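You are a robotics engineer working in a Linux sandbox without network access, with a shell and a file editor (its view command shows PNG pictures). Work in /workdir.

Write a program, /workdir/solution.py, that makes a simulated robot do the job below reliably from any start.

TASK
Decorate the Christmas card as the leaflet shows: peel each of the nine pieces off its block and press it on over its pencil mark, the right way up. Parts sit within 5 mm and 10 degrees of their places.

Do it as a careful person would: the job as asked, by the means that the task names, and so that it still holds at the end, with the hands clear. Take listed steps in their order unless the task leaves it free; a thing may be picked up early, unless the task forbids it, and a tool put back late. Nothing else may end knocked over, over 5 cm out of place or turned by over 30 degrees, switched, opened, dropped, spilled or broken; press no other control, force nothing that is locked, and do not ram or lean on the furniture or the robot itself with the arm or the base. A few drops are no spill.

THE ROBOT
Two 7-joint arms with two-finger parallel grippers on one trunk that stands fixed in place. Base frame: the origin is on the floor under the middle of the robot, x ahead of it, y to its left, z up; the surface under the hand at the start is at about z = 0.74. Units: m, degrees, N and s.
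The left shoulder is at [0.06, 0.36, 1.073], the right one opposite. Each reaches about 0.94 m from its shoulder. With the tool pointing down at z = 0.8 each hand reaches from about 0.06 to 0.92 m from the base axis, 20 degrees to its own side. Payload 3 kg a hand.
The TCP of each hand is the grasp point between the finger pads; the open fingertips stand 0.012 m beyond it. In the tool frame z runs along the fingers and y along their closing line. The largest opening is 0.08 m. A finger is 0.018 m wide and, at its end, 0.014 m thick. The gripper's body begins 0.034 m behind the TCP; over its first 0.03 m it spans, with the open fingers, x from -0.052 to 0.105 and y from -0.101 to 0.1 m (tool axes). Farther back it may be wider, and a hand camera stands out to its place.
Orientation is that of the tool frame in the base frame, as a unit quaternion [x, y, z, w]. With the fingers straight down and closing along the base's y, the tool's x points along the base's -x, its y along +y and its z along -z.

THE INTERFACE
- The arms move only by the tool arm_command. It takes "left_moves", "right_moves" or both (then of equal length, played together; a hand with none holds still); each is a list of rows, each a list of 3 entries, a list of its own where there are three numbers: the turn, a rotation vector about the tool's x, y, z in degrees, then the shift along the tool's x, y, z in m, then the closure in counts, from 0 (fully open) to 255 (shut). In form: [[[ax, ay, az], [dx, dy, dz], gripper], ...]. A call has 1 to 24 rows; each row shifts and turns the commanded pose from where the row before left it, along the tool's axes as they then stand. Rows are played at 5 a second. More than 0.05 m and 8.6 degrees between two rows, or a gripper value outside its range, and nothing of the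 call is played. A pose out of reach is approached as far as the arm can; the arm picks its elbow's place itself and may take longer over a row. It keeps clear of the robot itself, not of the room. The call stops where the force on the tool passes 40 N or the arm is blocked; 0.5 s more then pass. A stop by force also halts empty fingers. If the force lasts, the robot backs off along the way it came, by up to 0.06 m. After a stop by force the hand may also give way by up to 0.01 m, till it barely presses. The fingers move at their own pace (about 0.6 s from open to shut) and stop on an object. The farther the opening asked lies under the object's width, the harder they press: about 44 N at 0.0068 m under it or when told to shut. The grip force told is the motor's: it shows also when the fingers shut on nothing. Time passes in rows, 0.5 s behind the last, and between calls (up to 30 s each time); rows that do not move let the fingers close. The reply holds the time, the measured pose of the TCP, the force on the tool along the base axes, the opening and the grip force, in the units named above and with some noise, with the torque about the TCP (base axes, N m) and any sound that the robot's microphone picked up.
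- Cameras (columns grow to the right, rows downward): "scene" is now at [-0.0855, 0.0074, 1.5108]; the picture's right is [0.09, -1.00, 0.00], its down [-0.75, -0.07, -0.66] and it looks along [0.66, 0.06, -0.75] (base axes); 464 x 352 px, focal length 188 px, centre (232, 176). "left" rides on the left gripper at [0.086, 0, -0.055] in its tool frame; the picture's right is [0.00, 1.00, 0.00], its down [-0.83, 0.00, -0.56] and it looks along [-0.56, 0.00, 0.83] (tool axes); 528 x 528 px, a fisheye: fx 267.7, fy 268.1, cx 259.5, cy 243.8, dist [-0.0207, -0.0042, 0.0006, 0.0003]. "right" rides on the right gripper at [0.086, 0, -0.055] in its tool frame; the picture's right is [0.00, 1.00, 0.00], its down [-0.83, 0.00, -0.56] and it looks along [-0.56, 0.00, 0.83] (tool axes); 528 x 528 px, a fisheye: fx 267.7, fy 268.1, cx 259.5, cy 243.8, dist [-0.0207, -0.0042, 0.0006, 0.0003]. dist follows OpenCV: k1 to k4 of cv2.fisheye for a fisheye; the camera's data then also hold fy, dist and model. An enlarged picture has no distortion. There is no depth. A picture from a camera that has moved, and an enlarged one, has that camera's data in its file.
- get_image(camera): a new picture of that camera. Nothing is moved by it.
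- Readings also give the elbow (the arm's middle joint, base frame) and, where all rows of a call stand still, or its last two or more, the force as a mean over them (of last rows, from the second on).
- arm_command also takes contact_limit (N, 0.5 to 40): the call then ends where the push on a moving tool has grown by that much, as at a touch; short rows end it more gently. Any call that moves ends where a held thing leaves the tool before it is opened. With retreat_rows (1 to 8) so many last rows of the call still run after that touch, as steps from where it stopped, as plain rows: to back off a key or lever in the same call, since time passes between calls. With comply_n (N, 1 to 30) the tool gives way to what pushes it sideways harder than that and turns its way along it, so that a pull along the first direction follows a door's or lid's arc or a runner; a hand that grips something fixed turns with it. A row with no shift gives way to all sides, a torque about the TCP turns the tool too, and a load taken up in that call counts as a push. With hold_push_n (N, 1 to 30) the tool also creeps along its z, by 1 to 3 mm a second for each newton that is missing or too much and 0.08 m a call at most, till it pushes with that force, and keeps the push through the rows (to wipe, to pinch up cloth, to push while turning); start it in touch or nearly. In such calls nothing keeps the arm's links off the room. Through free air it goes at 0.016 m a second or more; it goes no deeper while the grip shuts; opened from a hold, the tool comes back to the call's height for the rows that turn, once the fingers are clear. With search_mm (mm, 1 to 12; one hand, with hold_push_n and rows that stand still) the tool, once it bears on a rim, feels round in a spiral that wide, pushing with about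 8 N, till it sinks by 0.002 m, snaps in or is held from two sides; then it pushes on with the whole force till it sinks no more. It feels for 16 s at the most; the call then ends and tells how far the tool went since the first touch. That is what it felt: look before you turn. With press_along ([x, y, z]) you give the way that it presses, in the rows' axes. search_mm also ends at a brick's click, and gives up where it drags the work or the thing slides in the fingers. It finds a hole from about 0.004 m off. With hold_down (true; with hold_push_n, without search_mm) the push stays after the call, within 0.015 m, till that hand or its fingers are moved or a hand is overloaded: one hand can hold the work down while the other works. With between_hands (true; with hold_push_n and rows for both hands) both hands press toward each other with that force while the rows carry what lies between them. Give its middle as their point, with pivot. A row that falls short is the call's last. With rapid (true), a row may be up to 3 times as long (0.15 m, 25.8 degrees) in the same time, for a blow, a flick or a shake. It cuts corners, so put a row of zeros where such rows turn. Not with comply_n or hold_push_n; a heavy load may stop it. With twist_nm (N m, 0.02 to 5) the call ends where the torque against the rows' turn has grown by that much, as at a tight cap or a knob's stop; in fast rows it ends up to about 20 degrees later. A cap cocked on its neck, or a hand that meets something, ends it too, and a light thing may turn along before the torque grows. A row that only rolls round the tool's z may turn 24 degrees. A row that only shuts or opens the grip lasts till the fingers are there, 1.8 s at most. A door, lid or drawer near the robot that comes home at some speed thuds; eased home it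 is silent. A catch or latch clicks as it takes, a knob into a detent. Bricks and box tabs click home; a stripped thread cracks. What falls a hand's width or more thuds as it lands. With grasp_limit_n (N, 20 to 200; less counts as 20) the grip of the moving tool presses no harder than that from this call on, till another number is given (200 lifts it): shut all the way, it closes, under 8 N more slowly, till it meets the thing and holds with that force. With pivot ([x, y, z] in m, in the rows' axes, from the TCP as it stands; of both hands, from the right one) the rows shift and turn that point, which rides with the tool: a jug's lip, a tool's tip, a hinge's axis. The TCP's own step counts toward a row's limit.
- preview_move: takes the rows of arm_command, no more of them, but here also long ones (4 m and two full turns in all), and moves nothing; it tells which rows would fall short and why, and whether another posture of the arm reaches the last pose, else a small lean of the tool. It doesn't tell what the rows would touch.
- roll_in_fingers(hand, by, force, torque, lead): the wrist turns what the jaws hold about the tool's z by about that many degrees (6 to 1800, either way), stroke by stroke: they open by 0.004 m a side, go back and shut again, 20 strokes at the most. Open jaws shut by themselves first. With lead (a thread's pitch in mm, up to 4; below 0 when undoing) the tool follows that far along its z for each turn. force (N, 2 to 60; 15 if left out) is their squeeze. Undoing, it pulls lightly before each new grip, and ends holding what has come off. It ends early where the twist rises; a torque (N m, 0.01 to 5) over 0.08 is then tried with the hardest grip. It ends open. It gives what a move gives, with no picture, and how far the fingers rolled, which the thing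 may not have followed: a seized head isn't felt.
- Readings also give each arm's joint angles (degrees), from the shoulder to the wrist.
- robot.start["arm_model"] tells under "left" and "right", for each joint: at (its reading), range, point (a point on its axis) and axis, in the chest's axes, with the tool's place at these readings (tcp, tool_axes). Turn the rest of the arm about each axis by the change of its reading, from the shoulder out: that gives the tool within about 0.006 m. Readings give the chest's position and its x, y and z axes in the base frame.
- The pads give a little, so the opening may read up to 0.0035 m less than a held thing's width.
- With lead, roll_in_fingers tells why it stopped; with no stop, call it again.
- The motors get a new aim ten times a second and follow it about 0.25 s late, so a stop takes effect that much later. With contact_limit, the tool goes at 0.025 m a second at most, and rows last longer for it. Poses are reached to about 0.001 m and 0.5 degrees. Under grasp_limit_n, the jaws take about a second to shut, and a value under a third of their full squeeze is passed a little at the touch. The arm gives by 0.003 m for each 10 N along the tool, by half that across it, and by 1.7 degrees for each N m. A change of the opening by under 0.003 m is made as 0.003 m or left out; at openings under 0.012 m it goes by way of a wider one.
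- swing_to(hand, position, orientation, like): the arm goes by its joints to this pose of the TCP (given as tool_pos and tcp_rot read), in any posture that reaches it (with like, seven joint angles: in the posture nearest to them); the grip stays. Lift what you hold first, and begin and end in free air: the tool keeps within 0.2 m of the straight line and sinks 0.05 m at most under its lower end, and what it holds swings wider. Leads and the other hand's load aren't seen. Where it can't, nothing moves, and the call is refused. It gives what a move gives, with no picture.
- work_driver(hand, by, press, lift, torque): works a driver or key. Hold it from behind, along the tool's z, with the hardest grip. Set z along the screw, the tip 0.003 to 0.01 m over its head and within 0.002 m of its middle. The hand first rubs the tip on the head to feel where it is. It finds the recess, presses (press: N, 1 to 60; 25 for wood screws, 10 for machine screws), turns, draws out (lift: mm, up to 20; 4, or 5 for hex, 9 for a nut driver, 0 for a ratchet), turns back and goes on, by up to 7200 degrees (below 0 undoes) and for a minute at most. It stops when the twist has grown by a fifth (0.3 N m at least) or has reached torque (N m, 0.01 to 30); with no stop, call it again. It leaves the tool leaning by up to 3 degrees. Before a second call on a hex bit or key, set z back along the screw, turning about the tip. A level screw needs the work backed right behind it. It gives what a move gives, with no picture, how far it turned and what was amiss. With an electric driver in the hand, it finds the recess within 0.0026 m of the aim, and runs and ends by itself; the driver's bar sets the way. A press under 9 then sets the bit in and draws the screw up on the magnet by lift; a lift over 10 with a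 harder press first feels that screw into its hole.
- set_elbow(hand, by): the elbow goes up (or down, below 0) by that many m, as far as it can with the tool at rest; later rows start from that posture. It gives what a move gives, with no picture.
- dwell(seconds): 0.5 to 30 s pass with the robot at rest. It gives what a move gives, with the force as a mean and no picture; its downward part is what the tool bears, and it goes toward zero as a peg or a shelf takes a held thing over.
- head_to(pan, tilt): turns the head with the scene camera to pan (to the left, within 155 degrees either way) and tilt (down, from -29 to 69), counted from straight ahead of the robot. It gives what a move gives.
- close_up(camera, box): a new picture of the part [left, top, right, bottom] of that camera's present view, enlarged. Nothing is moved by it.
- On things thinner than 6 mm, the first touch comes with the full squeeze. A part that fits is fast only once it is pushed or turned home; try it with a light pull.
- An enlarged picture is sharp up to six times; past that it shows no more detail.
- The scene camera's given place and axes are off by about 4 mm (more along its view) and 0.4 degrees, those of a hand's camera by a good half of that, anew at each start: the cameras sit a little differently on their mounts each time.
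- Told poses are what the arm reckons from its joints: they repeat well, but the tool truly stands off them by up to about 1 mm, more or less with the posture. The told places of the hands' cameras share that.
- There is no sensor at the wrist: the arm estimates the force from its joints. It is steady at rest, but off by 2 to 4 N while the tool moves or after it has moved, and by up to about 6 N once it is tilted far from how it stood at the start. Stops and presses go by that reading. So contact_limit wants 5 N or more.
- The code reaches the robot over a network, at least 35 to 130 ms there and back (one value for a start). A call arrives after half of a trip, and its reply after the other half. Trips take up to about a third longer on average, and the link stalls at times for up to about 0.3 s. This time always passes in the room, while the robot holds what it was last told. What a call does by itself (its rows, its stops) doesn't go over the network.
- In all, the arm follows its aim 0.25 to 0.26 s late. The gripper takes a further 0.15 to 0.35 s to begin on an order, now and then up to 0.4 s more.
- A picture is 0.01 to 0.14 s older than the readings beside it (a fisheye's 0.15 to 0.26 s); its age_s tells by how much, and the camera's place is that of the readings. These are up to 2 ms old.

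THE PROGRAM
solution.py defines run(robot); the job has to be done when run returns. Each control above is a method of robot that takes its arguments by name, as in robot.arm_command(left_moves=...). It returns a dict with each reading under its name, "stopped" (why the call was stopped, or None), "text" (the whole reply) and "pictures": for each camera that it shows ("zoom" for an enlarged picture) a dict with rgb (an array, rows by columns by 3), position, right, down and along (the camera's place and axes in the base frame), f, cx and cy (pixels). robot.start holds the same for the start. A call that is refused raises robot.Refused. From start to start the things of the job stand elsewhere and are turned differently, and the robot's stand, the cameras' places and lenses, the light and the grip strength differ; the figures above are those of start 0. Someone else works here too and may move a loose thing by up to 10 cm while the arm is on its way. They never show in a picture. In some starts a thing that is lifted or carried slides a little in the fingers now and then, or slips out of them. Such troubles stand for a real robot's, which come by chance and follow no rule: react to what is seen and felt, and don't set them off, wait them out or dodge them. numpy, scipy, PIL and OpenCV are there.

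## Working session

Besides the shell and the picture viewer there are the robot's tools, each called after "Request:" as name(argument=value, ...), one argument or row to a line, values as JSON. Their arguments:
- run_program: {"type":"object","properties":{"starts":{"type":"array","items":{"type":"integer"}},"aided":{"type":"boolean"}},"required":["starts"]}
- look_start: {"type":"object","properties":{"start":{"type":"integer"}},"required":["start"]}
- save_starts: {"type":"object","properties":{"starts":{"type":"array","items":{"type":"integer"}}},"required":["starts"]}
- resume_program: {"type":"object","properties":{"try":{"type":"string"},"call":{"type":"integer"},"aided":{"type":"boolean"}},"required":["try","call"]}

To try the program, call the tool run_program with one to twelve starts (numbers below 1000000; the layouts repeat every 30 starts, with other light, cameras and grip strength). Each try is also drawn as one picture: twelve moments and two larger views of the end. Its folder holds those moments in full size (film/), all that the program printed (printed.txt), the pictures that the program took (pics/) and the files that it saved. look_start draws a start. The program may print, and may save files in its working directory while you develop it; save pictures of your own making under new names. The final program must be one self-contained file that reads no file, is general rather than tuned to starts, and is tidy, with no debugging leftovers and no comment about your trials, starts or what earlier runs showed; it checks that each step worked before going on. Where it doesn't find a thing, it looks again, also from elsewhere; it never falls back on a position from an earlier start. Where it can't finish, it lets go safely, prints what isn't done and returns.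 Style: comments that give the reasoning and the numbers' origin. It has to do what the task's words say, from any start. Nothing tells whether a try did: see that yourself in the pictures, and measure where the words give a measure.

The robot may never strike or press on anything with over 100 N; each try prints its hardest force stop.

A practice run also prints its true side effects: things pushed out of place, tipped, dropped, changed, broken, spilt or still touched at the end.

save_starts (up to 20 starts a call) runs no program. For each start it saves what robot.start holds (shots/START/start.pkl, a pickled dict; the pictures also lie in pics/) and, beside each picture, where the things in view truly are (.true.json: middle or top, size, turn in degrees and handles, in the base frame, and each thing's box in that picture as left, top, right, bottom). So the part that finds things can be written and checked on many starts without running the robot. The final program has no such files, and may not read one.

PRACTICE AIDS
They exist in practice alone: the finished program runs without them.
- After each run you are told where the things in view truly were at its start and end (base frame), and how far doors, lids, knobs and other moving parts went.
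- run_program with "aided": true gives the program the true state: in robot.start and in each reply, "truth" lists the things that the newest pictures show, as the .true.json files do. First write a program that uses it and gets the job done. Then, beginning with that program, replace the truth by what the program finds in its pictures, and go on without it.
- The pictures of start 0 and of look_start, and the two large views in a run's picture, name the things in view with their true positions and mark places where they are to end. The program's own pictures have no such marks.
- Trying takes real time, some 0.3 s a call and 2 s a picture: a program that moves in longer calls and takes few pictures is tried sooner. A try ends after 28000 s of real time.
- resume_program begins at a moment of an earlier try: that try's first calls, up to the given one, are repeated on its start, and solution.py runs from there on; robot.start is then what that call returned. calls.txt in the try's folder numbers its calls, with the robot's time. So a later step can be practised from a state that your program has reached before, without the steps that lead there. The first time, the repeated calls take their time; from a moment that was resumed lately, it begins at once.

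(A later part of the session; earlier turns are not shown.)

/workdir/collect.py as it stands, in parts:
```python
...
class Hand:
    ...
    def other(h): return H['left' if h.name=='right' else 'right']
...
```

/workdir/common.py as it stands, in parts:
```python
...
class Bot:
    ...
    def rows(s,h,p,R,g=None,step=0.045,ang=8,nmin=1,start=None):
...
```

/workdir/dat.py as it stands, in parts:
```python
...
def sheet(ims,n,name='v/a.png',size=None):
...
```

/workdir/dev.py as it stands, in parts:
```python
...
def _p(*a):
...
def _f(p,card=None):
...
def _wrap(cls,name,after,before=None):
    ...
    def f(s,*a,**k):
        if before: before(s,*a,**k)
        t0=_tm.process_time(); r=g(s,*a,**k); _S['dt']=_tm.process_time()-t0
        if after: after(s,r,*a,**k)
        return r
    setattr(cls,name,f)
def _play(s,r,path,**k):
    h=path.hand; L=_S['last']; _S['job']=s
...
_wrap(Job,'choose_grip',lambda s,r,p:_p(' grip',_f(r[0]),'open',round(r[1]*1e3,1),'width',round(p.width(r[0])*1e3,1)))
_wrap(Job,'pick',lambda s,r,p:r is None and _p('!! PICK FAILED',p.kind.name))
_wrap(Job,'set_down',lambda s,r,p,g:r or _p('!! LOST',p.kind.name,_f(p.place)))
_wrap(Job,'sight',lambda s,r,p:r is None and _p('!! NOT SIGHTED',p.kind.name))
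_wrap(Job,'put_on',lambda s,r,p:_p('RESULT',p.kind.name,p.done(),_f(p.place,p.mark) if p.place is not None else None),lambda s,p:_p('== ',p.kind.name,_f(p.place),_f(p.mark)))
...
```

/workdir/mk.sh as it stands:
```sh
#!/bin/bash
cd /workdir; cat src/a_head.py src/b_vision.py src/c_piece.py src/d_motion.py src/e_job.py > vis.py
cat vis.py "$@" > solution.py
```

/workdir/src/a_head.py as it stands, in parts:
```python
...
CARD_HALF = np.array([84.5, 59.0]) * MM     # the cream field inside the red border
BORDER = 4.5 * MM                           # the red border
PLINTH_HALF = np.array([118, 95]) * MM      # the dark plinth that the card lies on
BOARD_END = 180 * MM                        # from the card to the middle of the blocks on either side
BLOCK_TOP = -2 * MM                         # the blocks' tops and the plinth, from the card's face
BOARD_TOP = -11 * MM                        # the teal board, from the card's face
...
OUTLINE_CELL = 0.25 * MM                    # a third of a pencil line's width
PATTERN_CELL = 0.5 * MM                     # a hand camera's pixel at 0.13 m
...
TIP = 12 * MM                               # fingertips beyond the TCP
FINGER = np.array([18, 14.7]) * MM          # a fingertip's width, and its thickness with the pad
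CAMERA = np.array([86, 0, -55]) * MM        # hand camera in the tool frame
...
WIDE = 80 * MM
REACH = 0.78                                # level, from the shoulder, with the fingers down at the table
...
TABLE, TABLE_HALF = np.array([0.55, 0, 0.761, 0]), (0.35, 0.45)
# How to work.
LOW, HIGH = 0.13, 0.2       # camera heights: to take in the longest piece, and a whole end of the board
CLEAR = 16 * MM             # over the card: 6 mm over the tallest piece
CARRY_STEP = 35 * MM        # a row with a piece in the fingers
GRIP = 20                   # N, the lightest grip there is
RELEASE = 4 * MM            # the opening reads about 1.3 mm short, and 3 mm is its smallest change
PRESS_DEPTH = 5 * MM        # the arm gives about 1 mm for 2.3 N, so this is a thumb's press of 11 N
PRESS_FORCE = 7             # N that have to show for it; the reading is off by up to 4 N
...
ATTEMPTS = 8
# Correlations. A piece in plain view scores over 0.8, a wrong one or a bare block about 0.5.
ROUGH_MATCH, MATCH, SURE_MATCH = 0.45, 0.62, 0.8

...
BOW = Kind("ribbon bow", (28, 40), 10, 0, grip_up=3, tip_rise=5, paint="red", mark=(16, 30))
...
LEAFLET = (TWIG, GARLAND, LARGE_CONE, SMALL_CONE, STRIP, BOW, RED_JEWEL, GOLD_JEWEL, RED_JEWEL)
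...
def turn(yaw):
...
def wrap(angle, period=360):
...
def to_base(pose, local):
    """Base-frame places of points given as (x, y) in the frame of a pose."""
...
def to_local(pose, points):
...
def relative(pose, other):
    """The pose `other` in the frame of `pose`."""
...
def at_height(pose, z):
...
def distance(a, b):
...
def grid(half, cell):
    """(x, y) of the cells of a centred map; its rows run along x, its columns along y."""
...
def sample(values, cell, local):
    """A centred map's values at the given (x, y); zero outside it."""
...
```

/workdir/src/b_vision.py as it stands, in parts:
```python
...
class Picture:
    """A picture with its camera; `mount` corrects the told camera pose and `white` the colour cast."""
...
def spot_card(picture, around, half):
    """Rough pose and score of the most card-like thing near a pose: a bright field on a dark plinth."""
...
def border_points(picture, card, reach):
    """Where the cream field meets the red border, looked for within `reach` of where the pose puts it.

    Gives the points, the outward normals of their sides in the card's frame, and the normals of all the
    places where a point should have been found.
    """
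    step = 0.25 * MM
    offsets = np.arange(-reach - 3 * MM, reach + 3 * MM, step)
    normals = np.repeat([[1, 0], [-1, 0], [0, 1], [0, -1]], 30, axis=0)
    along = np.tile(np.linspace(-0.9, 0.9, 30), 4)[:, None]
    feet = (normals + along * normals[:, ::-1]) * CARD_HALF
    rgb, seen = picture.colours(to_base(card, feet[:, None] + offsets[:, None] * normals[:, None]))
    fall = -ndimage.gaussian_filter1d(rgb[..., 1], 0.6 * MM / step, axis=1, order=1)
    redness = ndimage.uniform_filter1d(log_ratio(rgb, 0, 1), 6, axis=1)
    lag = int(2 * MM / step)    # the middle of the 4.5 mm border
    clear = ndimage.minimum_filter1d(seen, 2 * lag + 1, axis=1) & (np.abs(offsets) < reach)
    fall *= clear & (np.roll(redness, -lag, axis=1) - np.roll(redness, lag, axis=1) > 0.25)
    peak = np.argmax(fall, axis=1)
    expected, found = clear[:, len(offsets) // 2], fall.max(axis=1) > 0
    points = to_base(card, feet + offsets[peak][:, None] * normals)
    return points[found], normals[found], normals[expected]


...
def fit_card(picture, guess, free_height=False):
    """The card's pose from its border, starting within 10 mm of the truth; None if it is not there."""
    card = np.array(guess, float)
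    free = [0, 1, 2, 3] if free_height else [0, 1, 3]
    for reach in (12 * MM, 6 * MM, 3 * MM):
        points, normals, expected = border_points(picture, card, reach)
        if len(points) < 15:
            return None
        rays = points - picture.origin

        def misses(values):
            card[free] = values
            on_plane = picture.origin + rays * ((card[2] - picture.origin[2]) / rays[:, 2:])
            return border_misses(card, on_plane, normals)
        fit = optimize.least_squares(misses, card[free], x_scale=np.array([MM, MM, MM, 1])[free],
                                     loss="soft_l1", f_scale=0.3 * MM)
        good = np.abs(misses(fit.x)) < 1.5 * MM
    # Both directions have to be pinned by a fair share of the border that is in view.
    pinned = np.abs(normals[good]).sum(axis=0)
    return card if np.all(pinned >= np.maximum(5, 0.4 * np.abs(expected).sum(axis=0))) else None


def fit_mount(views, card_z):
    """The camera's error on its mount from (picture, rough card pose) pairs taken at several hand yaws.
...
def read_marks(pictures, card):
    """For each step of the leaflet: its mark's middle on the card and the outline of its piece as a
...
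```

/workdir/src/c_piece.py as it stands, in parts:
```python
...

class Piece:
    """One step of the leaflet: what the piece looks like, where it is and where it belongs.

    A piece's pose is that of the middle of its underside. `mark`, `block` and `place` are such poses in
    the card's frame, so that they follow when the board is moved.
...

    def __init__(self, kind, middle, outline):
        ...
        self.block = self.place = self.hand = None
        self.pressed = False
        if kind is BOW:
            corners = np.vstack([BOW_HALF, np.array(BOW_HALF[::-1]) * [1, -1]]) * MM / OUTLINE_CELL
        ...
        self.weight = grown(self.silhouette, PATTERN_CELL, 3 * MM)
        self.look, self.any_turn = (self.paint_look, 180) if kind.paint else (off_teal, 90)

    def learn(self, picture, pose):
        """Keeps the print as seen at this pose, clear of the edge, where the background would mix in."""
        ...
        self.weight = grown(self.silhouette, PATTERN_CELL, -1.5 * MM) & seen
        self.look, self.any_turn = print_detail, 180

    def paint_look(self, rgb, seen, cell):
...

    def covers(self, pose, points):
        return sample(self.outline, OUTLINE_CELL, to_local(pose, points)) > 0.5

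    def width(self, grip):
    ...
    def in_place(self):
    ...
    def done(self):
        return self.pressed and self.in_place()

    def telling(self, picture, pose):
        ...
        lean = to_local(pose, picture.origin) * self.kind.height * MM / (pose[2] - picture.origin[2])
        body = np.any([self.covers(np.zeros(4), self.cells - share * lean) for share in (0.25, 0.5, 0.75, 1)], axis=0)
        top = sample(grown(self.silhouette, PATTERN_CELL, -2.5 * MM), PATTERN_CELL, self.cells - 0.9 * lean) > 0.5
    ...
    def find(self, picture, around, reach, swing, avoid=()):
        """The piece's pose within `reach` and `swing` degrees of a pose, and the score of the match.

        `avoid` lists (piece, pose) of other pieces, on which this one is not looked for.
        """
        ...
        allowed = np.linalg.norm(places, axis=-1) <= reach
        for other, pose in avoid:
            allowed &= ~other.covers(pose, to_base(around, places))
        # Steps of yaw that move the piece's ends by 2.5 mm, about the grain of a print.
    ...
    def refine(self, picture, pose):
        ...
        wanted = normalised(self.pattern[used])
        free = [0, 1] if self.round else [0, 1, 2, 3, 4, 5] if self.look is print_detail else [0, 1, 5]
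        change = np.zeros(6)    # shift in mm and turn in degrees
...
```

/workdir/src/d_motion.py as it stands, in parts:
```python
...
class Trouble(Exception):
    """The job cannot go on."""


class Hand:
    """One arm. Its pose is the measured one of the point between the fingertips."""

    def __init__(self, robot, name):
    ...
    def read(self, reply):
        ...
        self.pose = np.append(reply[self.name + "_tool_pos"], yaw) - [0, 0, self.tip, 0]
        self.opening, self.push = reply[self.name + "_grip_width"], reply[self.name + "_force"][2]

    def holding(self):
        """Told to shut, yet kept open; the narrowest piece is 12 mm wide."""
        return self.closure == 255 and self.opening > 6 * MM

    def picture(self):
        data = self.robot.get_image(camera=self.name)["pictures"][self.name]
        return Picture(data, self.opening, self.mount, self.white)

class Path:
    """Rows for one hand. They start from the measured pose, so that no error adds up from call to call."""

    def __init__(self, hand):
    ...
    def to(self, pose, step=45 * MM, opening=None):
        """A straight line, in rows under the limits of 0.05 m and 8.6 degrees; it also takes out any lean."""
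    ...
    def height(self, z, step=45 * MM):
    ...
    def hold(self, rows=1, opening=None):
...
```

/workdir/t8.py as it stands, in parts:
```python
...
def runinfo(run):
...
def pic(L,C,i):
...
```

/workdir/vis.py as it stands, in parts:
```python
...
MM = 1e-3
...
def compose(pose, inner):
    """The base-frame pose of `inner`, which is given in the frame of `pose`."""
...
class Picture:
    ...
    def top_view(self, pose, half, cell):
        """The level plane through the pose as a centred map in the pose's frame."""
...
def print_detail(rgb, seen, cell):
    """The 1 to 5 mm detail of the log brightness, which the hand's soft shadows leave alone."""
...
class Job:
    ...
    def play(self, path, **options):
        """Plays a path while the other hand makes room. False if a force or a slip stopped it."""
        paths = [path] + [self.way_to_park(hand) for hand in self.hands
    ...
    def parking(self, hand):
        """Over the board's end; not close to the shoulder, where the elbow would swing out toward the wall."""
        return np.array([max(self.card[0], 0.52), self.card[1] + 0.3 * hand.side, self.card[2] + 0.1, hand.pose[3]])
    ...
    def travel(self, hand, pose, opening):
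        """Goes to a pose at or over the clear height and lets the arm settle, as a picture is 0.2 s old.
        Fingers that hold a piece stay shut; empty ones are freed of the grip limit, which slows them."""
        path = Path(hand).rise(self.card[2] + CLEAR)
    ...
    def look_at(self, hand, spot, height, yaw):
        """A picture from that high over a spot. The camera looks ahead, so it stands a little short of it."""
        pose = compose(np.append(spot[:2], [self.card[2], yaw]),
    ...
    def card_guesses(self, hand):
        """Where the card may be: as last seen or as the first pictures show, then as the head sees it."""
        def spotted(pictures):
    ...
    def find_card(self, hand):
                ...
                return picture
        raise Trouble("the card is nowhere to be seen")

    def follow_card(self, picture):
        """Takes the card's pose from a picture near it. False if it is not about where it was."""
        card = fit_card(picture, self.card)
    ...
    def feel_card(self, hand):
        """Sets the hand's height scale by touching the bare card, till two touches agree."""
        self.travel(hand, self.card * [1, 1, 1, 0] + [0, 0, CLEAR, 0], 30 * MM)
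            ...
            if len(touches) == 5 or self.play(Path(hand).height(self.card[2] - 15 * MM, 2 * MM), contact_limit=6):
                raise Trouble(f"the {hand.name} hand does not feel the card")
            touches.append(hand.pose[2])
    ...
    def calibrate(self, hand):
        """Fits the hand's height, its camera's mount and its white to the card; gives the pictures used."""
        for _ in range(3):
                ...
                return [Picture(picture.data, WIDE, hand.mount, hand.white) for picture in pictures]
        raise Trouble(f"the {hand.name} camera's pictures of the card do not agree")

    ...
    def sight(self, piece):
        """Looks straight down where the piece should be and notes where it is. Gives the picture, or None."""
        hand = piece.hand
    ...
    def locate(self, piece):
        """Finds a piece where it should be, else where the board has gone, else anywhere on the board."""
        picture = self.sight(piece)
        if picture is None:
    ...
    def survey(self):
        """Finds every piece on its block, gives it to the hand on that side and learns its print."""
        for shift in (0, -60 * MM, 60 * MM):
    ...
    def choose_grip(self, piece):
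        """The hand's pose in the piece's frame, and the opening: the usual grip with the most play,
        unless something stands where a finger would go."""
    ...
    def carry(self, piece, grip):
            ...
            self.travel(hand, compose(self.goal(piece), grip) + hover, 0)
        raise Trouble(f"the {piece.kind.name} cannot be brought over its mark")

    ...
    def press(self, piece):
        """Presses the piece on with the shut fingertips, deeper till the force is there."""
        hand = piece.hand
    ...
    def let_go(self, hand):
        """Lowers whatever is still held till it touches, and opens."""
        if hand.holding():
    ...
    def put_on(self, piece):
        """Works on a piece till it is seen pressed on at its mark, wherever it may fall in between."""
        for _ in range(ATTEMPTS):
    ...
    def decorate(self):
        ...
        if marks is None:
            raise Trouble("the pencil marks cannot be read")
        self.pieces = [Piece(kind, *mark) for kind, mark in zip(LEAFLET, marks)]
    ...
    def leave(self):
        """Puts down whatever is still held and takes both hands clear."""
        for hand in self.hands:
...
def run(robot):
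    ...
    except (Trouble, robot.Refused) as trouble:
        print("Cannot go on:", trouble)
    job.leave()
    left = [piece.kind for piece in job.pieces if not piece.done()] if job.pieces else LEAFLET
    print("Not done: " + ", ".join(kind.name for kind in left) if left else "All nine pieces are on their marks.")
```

View /workdir/v/a.png

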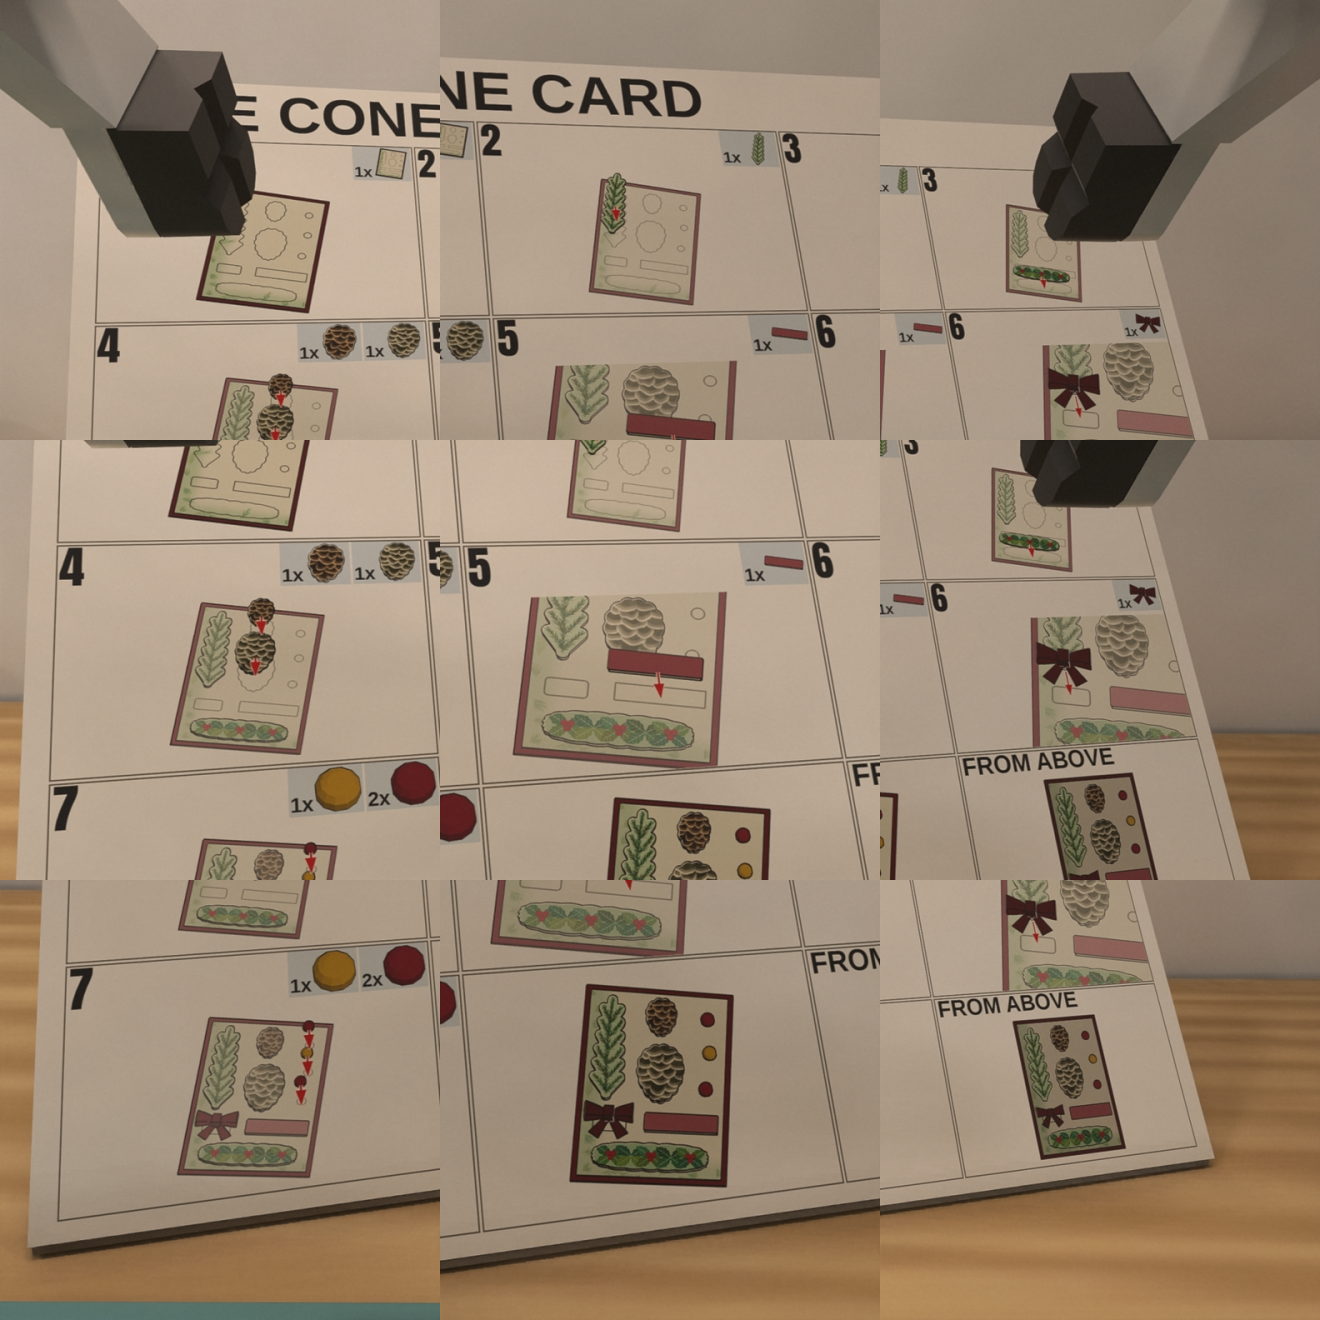

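```bash
cd /workdir && cat > t9.py <<'EOF'
from t8 import *
T,C,L=runinfo('026_start1'); card=C['right'][0]
ims=[]
for i,pose in ((9,(-30.9,-185.6,1.5,5.4)),(46,(-31.1,-127.9,-2.7,3.5)),(52,(-36.8,-23.8,3.5,0.6)),(51,(-37.3,-24.4,19.2,-1.5)),(48,(-37.4,-30.7,22.5,0))):
    p=pic(L,C,i); rgb,seen=p.top_view(compose(card,np.array(pose)*[MM,MM,MM,1]),(0.02,0.042),0.2*MM)
    ims+=[np.clip(rgb*1.3,0,255)[::-1,::-1],np.clip(128+400*print_detail(rgb,seen,0.2*MM),0,255)[::-1,::-1]]
sheet(ims,4)
EOF
python t9.py
```

```text
(no output)
```

View /workdir/v/a.png

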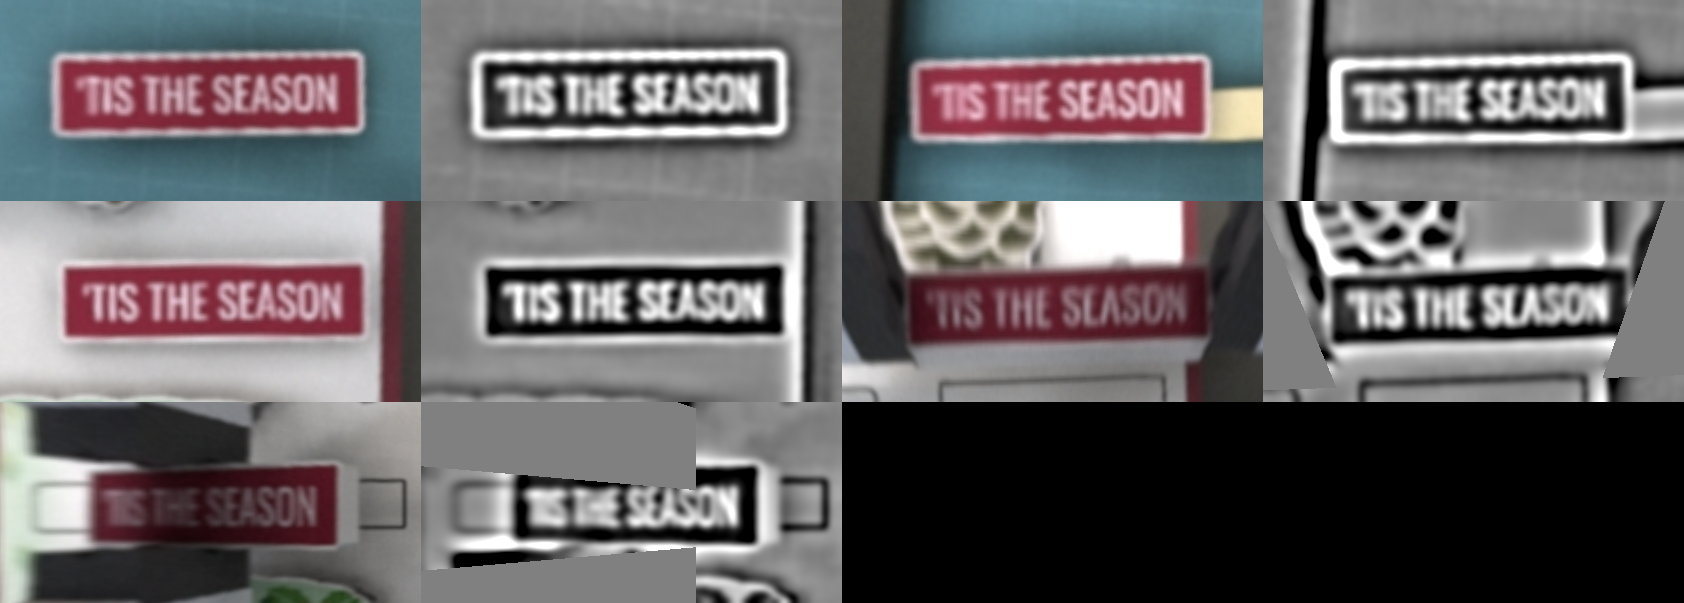

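```bash
cd /workdir && cat > src/e_job.py <<'EOF'


# ---------------------------------------------------------------- the job

class Job:
    def __init__(self, robot):
        self.robot = robot
        self.hands = [Hand(robot, "right"), Hand(robot, "left")]
        self.card, self.card_seen, self.pieces = TABLE, False, []

    # Moving and looking

    def play(self, path, **options):
        """Plays a path while the other hand makes room. False if a force or a slip stopped it."""
        paths = [path] + [self.way_to_park(hand) for hand in self.hands
                          if hand is not path.hand and distance(hand.pose, self.parking(hand)) > 30 * MM]
        count = max(len(each.rows) for each in paths)
        for each in paths:
            each.hold(count - len(each.rows))
        for first in range(0, count, 24):
            moves = {each.hand.name + "_moves": each.rows[first:first + 24] for each in paths}
            reply = self.robot.arm_command(**moves, **options)
            for each in paths:
                each.hand.read(reply)
            if reply["stopped"]:
                return False
        path.hand.closure = path.closure
        return True

    def parking(self, hand):
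        """Over the board's end; not close to the shoulder, where the elbow would swing out toward the wall."""
        return np.array([max(self.card[0], 0.52), self.card[1] + 0.3 * hand.side, self.card[2] + 0.1, hand.pose[3]])

    def way_to_park(self, hand):
        return Path(hand).rise(self.card[2] + CLEAR).to(self.parking(hand))

    def travel(self, hand, pose, opening):
        """Goes to a pose at or over the clear height and lets the arm settle, as a picture is 0.2 s old.
        Fingers that hold a piece stay shut; empty ones are freed of the grip limit, which slows them."""
        path = Path(hand).rise(self.card[2] + CLEAR)
        if hand.holding:
            return self.play(path.to(pose, CARRY_STEP).hold())
        return self.play(path.to(pose, opening=opening).hold(), grasp_limit_n=200)

    def look_at(self, hand, spot, height, yaw):
        """A picture from that high over a spot. The camera looks ahead, so it stands a little short of it."""
        pose = compose(np.append(spot[:2], [self.card[2], yaw]),
                       [CAMERA[0] - 0.2 * height, 0, height + CAMERA[2] - TIP, 0])
        pose[:2] = hand.shoulder + (pose[:2] - hand.shoulder) * min(1, REACH / distance(pose, hand.shoulder))
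        self.travel(hand, pose, WIDE)
        return hand.picture()

    def let_go(self, hand):
        """Lowers whatever is still held till it touches, and opens."""
        if hand.holding:
            self.play(Path(hand).height(self.card[2] + BOARD_TOP - 3 * MM, 5 * MM), contact_limit=6)
            self.play(Path(hand).hold(opening=hand.opening + RELEASE))

    # The card

    def card_guesses(self, hand):
        """Where the card may be: as last seen or as the first pictures show, then as the head sees it."""
        def spotted(pictures):
            spots = [spot_card(Picture(data), at_height(TABLE, self.card[2]), TABLE_HALF) for data in pictures]
            return [pose for pose, score in sorted(spots, key=lambda spot: -spot[1]) if score > ROUGH_MATCH]
        yield from [self.card] if self.card_seen else spotted(self.robot.start["pictures"].values())
        for pan in (0, 30, -30):
            self.play(self.way_to_park(hand))
            self.robot.head_to(pan=pan, tilt=50)
            yield from spotted([self.robot.get_image(camera="scene")["pictures"]["scene"]])

    def find_card(self, hand):
        """Finds the card afresh and gives the picture of it. Its height is kept from the first time."""
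        for guess in self.card_guesses(hand):
            picture = self.look_at(hand, guess, HIGH, 0)
            card = fit_card(picture, spot_card(picture, guess, 0.22)[0], free_height=not self.pieces)
            if card is not None:
                self.card, self.card_seen = at_height(card, self.card[2] if self.card_seen else card[2]), True
                return picture
        raise Trouble("the card is nowhere to be seen")

    def follow_card(self, picture):
        """Takes the card's pose from a picture near it. False if it is not about where it was."""
        card = fit_card(picture, self.card)
        if card is not None:
            self.card = card
        return card is not None

    def feel_card(self, hand):
        """Sets the hand's height scale by touching the bare card, till two touches agree."""
        self.travel(hand, np.append(self.card[:3] + [0, 0, CLEAR], 0), 30 * MM)
        touches = []
        while len(touches) < 2 or abs(touches[-1] - touches[-2]) > 0.5 * MM:
            if len(touches) == 5 or self.play(Path(hand).height(self.card[2] - 15 * MM, 2 * MM), contact_limit=6):
                raise Trouble(f"the {hand.name} hand does not feel the card")
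            touches.append(hand.pose[2])
            self.play(Path(hand).height(hand.pose[2] + 3 * MM))
        error = np.mean(touches[-2:]) - self.card[2]
        hand.tip, hand.pose = hand.tip + error, hand.pose - [0, 0, error, 0]

    def calibrate(self, hand):
        """Fits the hand's height, its camera's mount and its white to the card; gives the pictures used."""
        for _ in range(3):
            pictures = [self.find_card(hand)]
            self.feel_card(hand)
            pictures += [self.look_at(hand, self.card, LOW, hand.outward / 2),
                         self.look_at(hand, self.card, WHOLE_CARD, hand.outward)]
            views = [(picture, fit_card(picture, self.card, free_height=True)) for picture in pictures]
            if any(card is None for _, card in views):
                continue
            mount, card, miss = fit_mount(views, self.card[2])
            if miss < 0.5 * MM:     # pictures of a card at rest fit to 0.2 mm
                rgb, seen = Picture(pictures[-1].data, WIDE, mount).top_view(card, CARD_HALF, MM)
                white = np.median(rgb[seen], axis=0)
                self.card, hand.mount, hand.white = card, mount, white / white.mean()
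                return [Picture(picture.data, WIDE, hand.mount, hand.white) for picture in pictures]
        raise Trouble(f"the {hand.name} camera's pictures of the card do not agree")

    # Finding the pieces

    def others(self, piece):
        return [(other, compose(self.card, other.place)) for other in self.pieces
                if other is not piece and other.place is not None]

    def floor(self, points, piece):
        """The height of the highest thing under these points, this piece apart."""
        local = np.abs(to_local(self.card, points))
        heights = [BOARD_TOP]
        heights += [BLOCK_TOP] * np.all(local < PLINTH_HALF, axis=-1).any()
        heights += [0] * np.all(local < CARD_HALF + BORDER, axis=-1).any()
        heights += [BLOCK_TOP for each in self.pieces
                    if each.block is not None and inside(each.pad, compose(self.card, each.block), points).any()]
        heights += [other.place[2] + other.kind.height * MM for other, pose in self.others(piece)
                    if inside(other.outline, pose, points).any()]
        return self.card[2] + max(heights)

    def end_of_board(self, hand):
        return compose(self.card, [0, BOARD_END * hand.side, BLOCK_TOP, 0])

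    def scan(self, piece, picture, spot, reach):
        """The best match round a spot at any turn. A piece that may have fallen is tried at every level."""
        levels = [BLOCK_TOP] if piece.block is None else [BLOCK_TOP, (BLOCK_TOP + BOARD_TOP) / 2, BOARD_TOP]
        return best_of(piece.find(picture, np.append(spot[:2], self.card[2:] + [level, way]), reach, 90,
                                  self.others(piece)) for level in levels for way in piece.ways)

    def sight(self, piece):
        """Looks straight down where the piece should be and notes where it is. Gives the picture, or None."""
        picture = self.look_at(piece.hand, compose(self.card, piece.place), LOW, piece.usual_yaw())
        if np.all(np.abs(piece.place[:2]) < CARD_HALF) and not self.follow_card(picture):
            return None
        expected = compose(self.card, piece.place)
        pose, score = piece.find(picture, expected, 10 * MM, 15, self.others(piece))
        if score < SURE_MATCH:
            pose, score = best_of([(pose, score), self.scan(piece, picture, expected, 60 * MM)])
        if score < MATCH:
            return None
        # It rests on what is under its middle, unless its print's size shows that it leans on something.
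        floor = self.floor(pose[None], piece)
        if piece.block is not None and not (piece.learnt and abs(pose[2] - floor) > 3 * MM):
            pose[2] = floor
        piece.place = relative(self.card, pose)
        return picture

    def locate(self, piece):
        """Finds a piece where it should be, else where the board has gone, else anywhere on the board.
        Gives the picture of it, or None."""
        picture = self.sight(piece)
        if picture is None:
            self.find_card(piece.hand)
            picture = self.sight(piece)
        spots = [compose(self.card, piece.place), self.end_of_board(piece.hand), self.card]
        while picture is None and spots:
            spot = spots.pop(0)
            pose, score = self.scan(piece, self.look_at(piece.hand, spot, HIGH, piece.hand.outward), spot, 0.16)
            if score > ROUGH_MATCH:
                piece.place = relative(self.card, pose)
                picture = self.sight(piece)
        if picture is None:
            piece.place = None
        return picture

    def survey(self):
        """Finds every piece on its block, gives it to the hand on that side and learns its print."""
        for shift in (0, -60 * MM, 60 * MM):
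            missing = [piece for piece in self.pieces if piece.block is None]
            if not missing:
                return
            views = {hand: self.look_at(hand, self.end_of_board(hand) + [shift, 0, 0, 0], HIGH, hand.outward)
                     for hand in self.hands[::-1]}
            for piece in missing:
                found = {hand: self.scan(piece, view, self.end_of_board(hand), 0.14) for hand, view in views.items()}
                piece.hand = max(found, key=lambda hand: found[hand][1])
                pose, score = found[piece.hand]
                piece.place = relative(self.card, pose) if score > ROUGH_MATCH else None
            for piece in sorted(missing, key=lambda piece: (piece.hand.side, abs(piece.usual_yaw()) < 45)):
                picture = None if piece.place is None else self.locate(piece)
                piece.block = piece.place
                if picture is not None and not piece.kind.paint:
                    piece.learn(picture, compose(self.card, piece.place))

    # Putting a piece on. A grip is the hand's pose in the piece's frame.

    def choose_grip(self, piece):
        """The usual grip with the widest play, unless something stands where a finger would go."""
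        kind, rest, options = piece.kind, compose(self.card, piece.place), []
        for extra in (0, 90, 45, 135) if piece.round else (0, 90):
            # Of the two ways round, the one that keeps the wrist in its range at both ends of the carry.
            halfway = self.card[3] + piece.place[3] / 2
            grip = np.array([kind.grip_up * MM, 0, kind.tip_rise * MM,
                             piece.hand.handy(kind.grip_yaw + extra + halfway) - halfway])
            width = piece.width(grip)
            for opening in width + np.array([14, 8, 4]) * MM:
                feet = grid([FINGER[0] / 2, opening / 2 + FINGER[1]], MM)
                feet = to_base(compose(rest, grip), feet[np.abs(feet[..., 1]) > width / 2 + MM])
                blocked = self.floor(feet, piece) - rest[2] - grip[2]
                if opening <= WIDE:
                    options.append((max(0, round(blocked / MM)), grip, opening))
        return min(options, key=lambda option: option[0])[1:]

    def pick(self, piece):
        """Takes the piece by its edges and gives the grip."""
        hand = piece.hand
        grip, opening = self.choose_grip(piece)
        target = compose(compose(self.card, piece.place), grip)
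        self.travel(hand, at_height(target, self.card[2] + CLEAR), opening)
        self.play(Path(hand).to(at_height(target, hand.pose[2] - 4 * MM)).to(target, 5 * MM), contact_limit=8)
        if distance(hand.pose, target) > 3 * MM or hand.pose[2] > target[2] + 2.5 * MM:
            raise Missed
        self.play(Path(hand).hold(opening=0), grasp_limit_n=GRIP)
        # The pads give by up to 3.5 mm, and the outline is good to about 1 mm.
        if not -4.5 * MM < hand.opening - piece.width(grip) < 2.5 * MM:
            self.play(Path(hand).hold(opening=opening))
            raise Missed
        piece.pressed = False
        return np.append(grip[:3], piece.usual_yaw()) if piece.round else grip

    def goal(self, piece):
        return compose(self.card, piece.mark + [0, piece.kind.bias[0] * MM, 0, piece.kind.bias[1]])

    def carry(self, piece, grip):
        """Peels the piece off, holds it over its mark and gives the picture there.
        It stays low, so that a piece that slips lands face up and close by."""
        hand, start, hover = piece.hand, piece.hand.pose, [0, 0, CLEAR, 0]
        over_mark = compose(self.goal(piece), grip) + hover
        peel = Path(hand).height(start[2] + 4 * MM, 2 * MM).height(over_mark[2], 8 * MM)
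        self.play(peel.to(over_mark, CARRY_STEP).hold())
        for _ in range(3):
            if not hand.holding:
                # A slip shows only once the fingers have closed some way, about 60 mm farther on.
                share = max(0, 1 - 60 * MM / max(distance(hand.pose, start), MM))
                piece.place = piece.place + np.append(share * relative(self.card, hand.pose)[:2]
                                                      - share * relative(self.card, start)[:2], [0, 0])
                raise Missed
            picture = hand.picture()
            if self.follow_card(picture) and distance(hand.pose, compose(self.goal(piece), grip)) < 10 * MM:
                return picture
            self.find_card(hand)
            self.travel(hand, compose(self.goal(piece), grip) + hover, 0)
        raise Trouble(f"the {piece.kind.name} cannot be brought over its mark")

    def true_grip(self, piece, grip, picture):
        """The grip as the picture shows it, for a piece may slide in the fingers. A jewel is too dark
        there to measure, but the fingers centre it."""
        if piece.round:
            return grip
        expected = held_pose(piece.hand, grip)
        pose, score = piece.find(picture, expected, 12 * MM, 15)
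        if score < SURE_MATCH and piece.learnt or score < MATCH:
            pose, score = best_of(piece.find(picture, expected + [0, 0, rise * MM, 0], 20 * MM, 70)
                                  for rise in (0, -4, 4, 8))
        if score < MATCH:
            return grip
        return np.append(to_local(pose, piece.hand.pose), [grip[2], grip[3] + expected[3] - pose[3]])

    def set_down(self, piece, grip):
        """Puts the piece on its mark, pushes it so that the glue takes, eases off and lets go."""
        hand, target = piece.hand, compose(self.goal(piece), grip)
        piece.place = relative(self.card, self.goal(piece))
        path = Path(hand).to(target + [0, 0, 8 * MM, 0], 9 * MM).to(target, 4.5 * MM)
        if not self.play(path.height(target[2] - 3 * MM).hold().to(target).hold(opening=hand.opening + RELEASE)):
            raise Missed

    def press(self, piece):
        """Presses the piece on with the shut fingertips, deeper till the force is there."""
        hand = piece.hand
        spot = compose(compose(self.card, piece.place), [piece.kind.grip_up * MM, 0, piece.kind.height * MM, 0])
        spot[3] = hand.pose[3]
        if distance(hand.pose, spot) > 8 * MM:
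            self.travel(hand, at_height(spot, self.card[2] + CLEAR), 0)
        path = Path(hand).height(spot[2] + 4 * MM, 5 * MM).hold(opening=0).height(spot[2] - PRESS_DEPTH, 4.6 * MM)
        for _ in range(3):
            self.play(path.hold(2), grasp_limit_n=200)
            piece.pressed = hand.push > PRESS_FORCE
            if piece.pressed:
                return
            path = Path(hand).height(hand.pose[2] - 2 * MM)

    def put_on(self, piece):
        """Works on a piece till it is seen pressed on at its mark, wherever it may fall in between."""
        attempts = 0
        while piece.place is not None and self.locate(piece) and not piece.done() and attempts < ATTEMPTS:
            attempts += 1
            try:
                if not piece.in_place():
                    grip = self.pick(piece)
                    picture = self.carry(piece, grip)
                    self.set_down(piece, self.true_grip(piece, grip, picture))
                self.press(piece)
            except Missed:
                pass
            self.let_go(piece.hand)

    def inspect(self):
        """Looks at the whole card, and works again on any piece that seems to have been disturbed."""
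        hand = self.hand_at_card()
        picture = self.look_at(hand, self.card, WHOLE_CARD, hand.outward)
        if not self.follow_card(picture):
            picture = self.find_card(hand)
        for piece, expected in [(piece, compose(self.card, piece.place)) for piece in self.pieces if piece.done()]:
            pose, score = piece.find(picture, expected, 6 * MM, 6)
            if score < MATCH or distance(pose, expected) > 2.5 * MM or abs(pose[3] - expected[3]) > 4:
                piece.pressed = False
                self.put_on(piece)

    # The whole

    def hand_at_card(self):
        return min(self.hands, key=lambda hand: distance(hand.pose, self.card))

    def decorate(self):
        marks = None
        for attempt, hand in enumerate(self.hands * 2):
            if marks is None or attempt < len(self.hands):
                pictures = self.calibrate(hand)
                marks = marks or read_marks(pictures, self.card)
        if marks is None:
            raise Trouble("the pencil marks cannot be read")
        self.pieces = [Piece(kind, *mark) for kind, mark in zip(LEAFLET, marks)]
        self.survey()
        for piece in self.pieces:
            self.put_on(piece)
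        self.inspect()

    def leave(self):
        """Puts down whatever is still held and takes both hands clear."""
        for hand in self.hands:
            self.let_go(hand)
        self.play(self.way_to_park(self.hand_at_card()))


def run(robot):
    job = Job(robot)
    try:
        job.decorate()
    except (Trouble, robot.Refused) as trouble:
        print("Cannot go on:", trouble)
    job.leave()
    undone = [piece.kind for piece in job.pieces if not piece.done()] if job.pieces else LEAFLET
    print("Not done: " + ", ".join(kind.name for kind in undone) if undone else "All nine pieces are on their marks.")
EOF
python - <<'EOF'
def edit(f,*pairs):
    s=open(f).read()
    for a,b in pairs:
        assert s.count(a)==1,(f,s.count(a),a); s=s.replace(a,b)
    open(f,'w').write(s)
edit('/workdir/src/d_motion.py',
('''    """The job cannot go on."""
''','''    """The job cannot go on."""


class Missed(Exception):
    """A step did not work; look again and retry."""
'''),
('''        self.opening, self.push = reply[self.name + "_grip_width"], reply[self.name + "_force"][2]

    def holding(self):
        """Told to shut, yet kept open; the narrowest piece is 12 mm wide."""
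        return self.closure == 255 and self.opening > 6 * MM
''','''        self.opening, self.push = reply[self.name + "_grip_width"], reply[self.name + "_force"][2]
        # Squeezing, yet kept open: the narrowest piece is 12 mm wide.
        self.holding = reply[self.name + "_finger_force"] > GRIP / 2 and self.opening > 6 * MM

    def handy(self, yaw):
        """Of the two yaws with the same closing line, the one nearer the middle of the wrist's range."""
        return self.mid_yaw + wrap(yaw - self.mid_yaw, 180)
'''),
('''

class Path:''','''

def held_pose(hand, grip):
    return compose(hand.pose, relative(grip, np.zeros(4)))


class Path:'''))
edit('/workdir/src/c_piece.py',
('''class Piece:''','''def inside(outline, pose, points):
    return sample(outline, OUTLINE_CELL, to_local(pose, points)) > 0.5


def best_of(matches):
    return max(matches, key=lambda match: match[1])


class Piece:'''),
('''        self.pressed = False
        if kind is BOW:''','''        self.pressed = self.learnt = False
        self.pad = outline      # the sticky part, which its block is cut to
        if kind is BOW:'''),
('''        self.look, self.any_turn = (self.paint_look, 180) if kind.paint else (off_teal, 90)
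''','''        self.look = self.paint_look if kind.paint else off_teal
        self.ways = (0, 180) if kind is BOW else (0,)
'''),
('''        self.look, self.any_turn = print_detail, 180
''','''        self.look, self.ways, self.learnt = print_detail, (0, 180), True
'''),
('''    def covers(self, pose, points):
        return sample(self.outline, OUTLINE_CELL, to_local(pose, points)) > 0.5
''','''    def usual_yaw(self):
        return self.hand.handy(self.kind.grip_yaw)
'''),
("return self.pressed and self.in_place()","return self.pressed and self.place is not None and self.in_place()"),
("body = np.any([self.covers(np.zeros(4), self.cells - share * lean) for share in (0.25, 0.5, 0.75, 1)], axis=0)",
 "body = np.any([sample(self.silhouette, PATTERN_CELL, self.cells - share * lean) > 0.5\n                       for share in (0.25, 0.5, 0.75, 1)], axis=0)"),
("`avoid` lists (piece, pose) of other pieces, on which this one is not looked for.","`avoid` lists (piece, pose) of the other pieces, which a mere colour or shape could be taken for."),
('''        for other, pose in avoid:
            allowed &= ~other.covers(pose, to_base(around, places))''','''        for other, pose in () if self.learnt else avoid:
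            allowed &= ~inside(other.outline, pose, to_base(around, places))'''),
("if self.look is print_detail else","if self.learnt else"))
edit('/workdir/src/b_vision.py',
("[0, -1]], 30, axis=0)","[0, -1]], 40, axis=0)"),
("np.linspace(-0.9, 0.9, 30)","np.linspace(-0.94, 0.94, 40)"),
("np.maximum(5, 0.4 * np.abs(expected)","np.maximum(4, 0.25 * np.abs(expected)"))
edit('/workdir/src/a_head.py',
("LOW, HIGH = 0.13, 0.2       # camera heights: to take in the longest piece, and a whole end of the board",
 "LOW, WHOLE_CARD, HIGH = 0.13, 0.165, 0.2    # camera heights for the longest piece, the card, an end of the board"),
('''# Correlations. A piece in plain view scores over 0.8, a wrong one or a bare block about 0.5.
ROUGH_MATCH, MATCH, SURE_MATCH = 0.45, 0.62, 0.8''','''# Correlations. A piece in plain view scores over 0.85, and anything else under 0.65.
ROUGH_MATCH, MATCH, SURE_MATCH = 0.45, 0.72, 0.85'''))
edit('/workdir/dev.py',
("_wrap(Job,'pick',lambda s,r,p:r is None and _p('!! PICK FAILED',p.kind.name))\n_wrap(Job,'set_down',lambda s,r,p,g:r or _p('!! LOST',p.kind.name,_f(p.place)))\n",
 "for _n in ('pick','carry','set_down'): _wrap(Job,_n,None)\n_wrap(Job,'true_grip',lambda s,r,p,g,pic:_p(' true_grip',_f(r-g)))\n"),
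("        t0=_tm.process_time(); r=g(s,*a,**k); _S['dt']=_tm.process_time()-t0\n",
 "        t0=_tm.process_time()\n        try: r=g(s,*a,**k)\n        except Missed: _p('!! MISSED',name,a[0].kind.name,_f(a[0].place)); raise\n        _S['dt']=_tm.process_time()-t0\n"))
EOF
./mk.sh dev.py; python -c "import vis"; python t8.py 026_start1 026_start2 026_start3 026_start4 | tr '|' '\n' | awk '{print}' | grep -e None -e False
cat > exp_pull.py <<'EOF'


def _run(robot):
    job=Job(robot); hand=job.hands[1]
    pics=job.calibrate(hand); marks=read_marks(pics,job.card); job.calibrate(job.hands[0])
    job.pieces=[Piece(k,*m) for k,m in zip(LEAFLET,marks)]; job.survey()
    def pull(tag,hand):
        out=[]; z0=hand.pose[2]; f0=hand.push
        for i in range(10):
            job.play(Path(hand).height(hand.pose[2]+0.6*MM).hold(2)); out.append((round((hand.pose[2]-z0)*1e3,1),hand.push))
        _p('PULL',tag,f0,out)
    for piece in (job.pieces[2],job.pieces[7]):
        hand=piece.hand
        for depth in (None,-0.5,1.5,5,9):
            job.locate(piece); grip=job.pick(piece); pull(f'{piece.kind.name} before {depth}',hand)
            job.carry(piece,grip); target=compose(job.goal(piece),grip); piece.place=relative(job.card,job.goal(piece))
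            job.play(Path(hand).to(target+[0,0,3*MM,0],5*MM).to(target+[0,0,0.7*MM,0],1*MM).hold().hold(opening=hand.opening+RELEASE))
            top=job.card[2]+piece.kind.height*MM
            if depth is not None:
                job.play(Path(hand).height(top+4*MM,5*MM).hold(opening=0).height(top-depth*MM,3*MM).hold(2),grasp_limit_n=200); _p('PULL pressed',depth,hand.push)
        job.locate(piece); grip=job.pick(piece); pull(f'{piece.kind.name} last',hand); job.carry(piece,grip); job.set_down(piece,grip); job.press(piece); job.locate(piece)
    job.leave()
EOF
./mk.sh dev.py exp_pull.py
```

```text
 start1 21 False [24 45] [59 60] [-0.4 -0.1  0.   0.1] 
 start2 27 False [ 7 69] [20 69] [-0.9  0.5  0.  -0. ] 
```

Request:
run_program(
  starts=[3],
  aided=true,
)

```text
start 3: the program crashed; ended at 45 s after 28 calls; force stops 0; side effects: none; picture: runs/027_start3/film.png
truly, at the start (base frame, m): fir twig middle [0.54, 0.225, 0.761], turned -90.0 degrees; holly garland middle [0.415, -0.175, 0.761], turned -90.0 degrees; large pine cone middle [0.57, 0.155, 0.761], turned -110.0 degrees; small pine cone middle [0.48, 0.155, 0.761], turned -65.0 degrees; greeting strip middle [0.48, -0.175, 0.761], turned -84.0 degrees; wired ribbon bow middle [0.41, 0.19, 0.764], turned -100.0 degrees; red jewel middle [0.555, -0.175, 0.762], turned -90.0 degrees; gold jewel middle [0.555, -0.13, 0.762], turned -90.0 degrees; red jewel middle [0.555, -0.22, 0.762], turned -90.0 degrees; card blank middle [0.51, 0.01, 0.76], turned -90.0 degrees; leaflet middle [0.802, 0.017, 0.873], turned -93.0 degrees; teal project board middle [0.5, 0.01, 0.751], turned -90.0 degrees
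truly, at the end (base frame, m): fir twig middle [0.54, 0.225, 0.761], turned -90.0 degrees; holly garland middle [0.415, -0.175, 0.761], turned -90.0 degrees; large pine cone middle [0.57, 0.155, 0.761], turned -110.0 degrees; small pine cone middle [0.48, 0.155, 0.761], turned -65.0 degrees; greeting strip middle [0.48, -0.175, 0.761], turned -84.0 degrees; wired ribbon bow middle [0.41, 0.19, 0.764], turned -100.0 degrees; red jewel middle [0.555, -0.175, 0.762], turned -90.0 degrees; gold jewel middle [0.555, -0.13, 0.762], turned -90.0 degrees; red jewel middle [0.555, -0.22, 0.762], turned -90.0 degrees; card blank middle [0.51, 0.01, 0.76], turned -90.0 degrees; teal project board middle [0.5, 0.01, 0.751], turned -90.0 degrees; leaflet middle [0.802, 0.017, 0.873], turned -93.0 degrees; folded red t-shirt middle [0.495, 0.705, 0.771], turned -89.0 degrees; folded red t-shirt middle [0.505, 0.709, 0.75], turned -91.0 degrees
Traceback (most recent call last):
  File "solution.py", line 1010, in run
    try: _run(_Robot(robot))
         ~~~~^^^^^^^^^^^^^^^
  File "solution.py", line 1018, in _run
    job.pieces=[Piece(k,*m) for k,m in zip(LEAFLET,marks)]; job.survey()
                                                            ~~~~~~~~~~^^
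  File "solution.py", line 784, in survey
    picture = None if piece.place is None else self.locate(piece)
                                               ~~~~~~~~~~~^^^^^^^
  File "solution.py", line 755, in locate
    picture = self.sight(piece)
  File "solution.py", line 981, in f
    try: r=g(s,*a,**k)
           ~^^^^^^^^^^
  File "solution.py", line 746, in sight
    floor = self.floor(pose[None], piece)
  File "solution.py", line 717, in floor
    heights += [BLOCK_TOP] * np.all(local < PLINTH_HALF, axis=-1).any()
               ~~~~~~~~~~~~^~~~~~~~~~~~~~~~~~~~~~~~~~~~~~~~~~~~~~~~~~~~
TypeError: can't multiply sequence by non-int of type 'numpy.bool'
```

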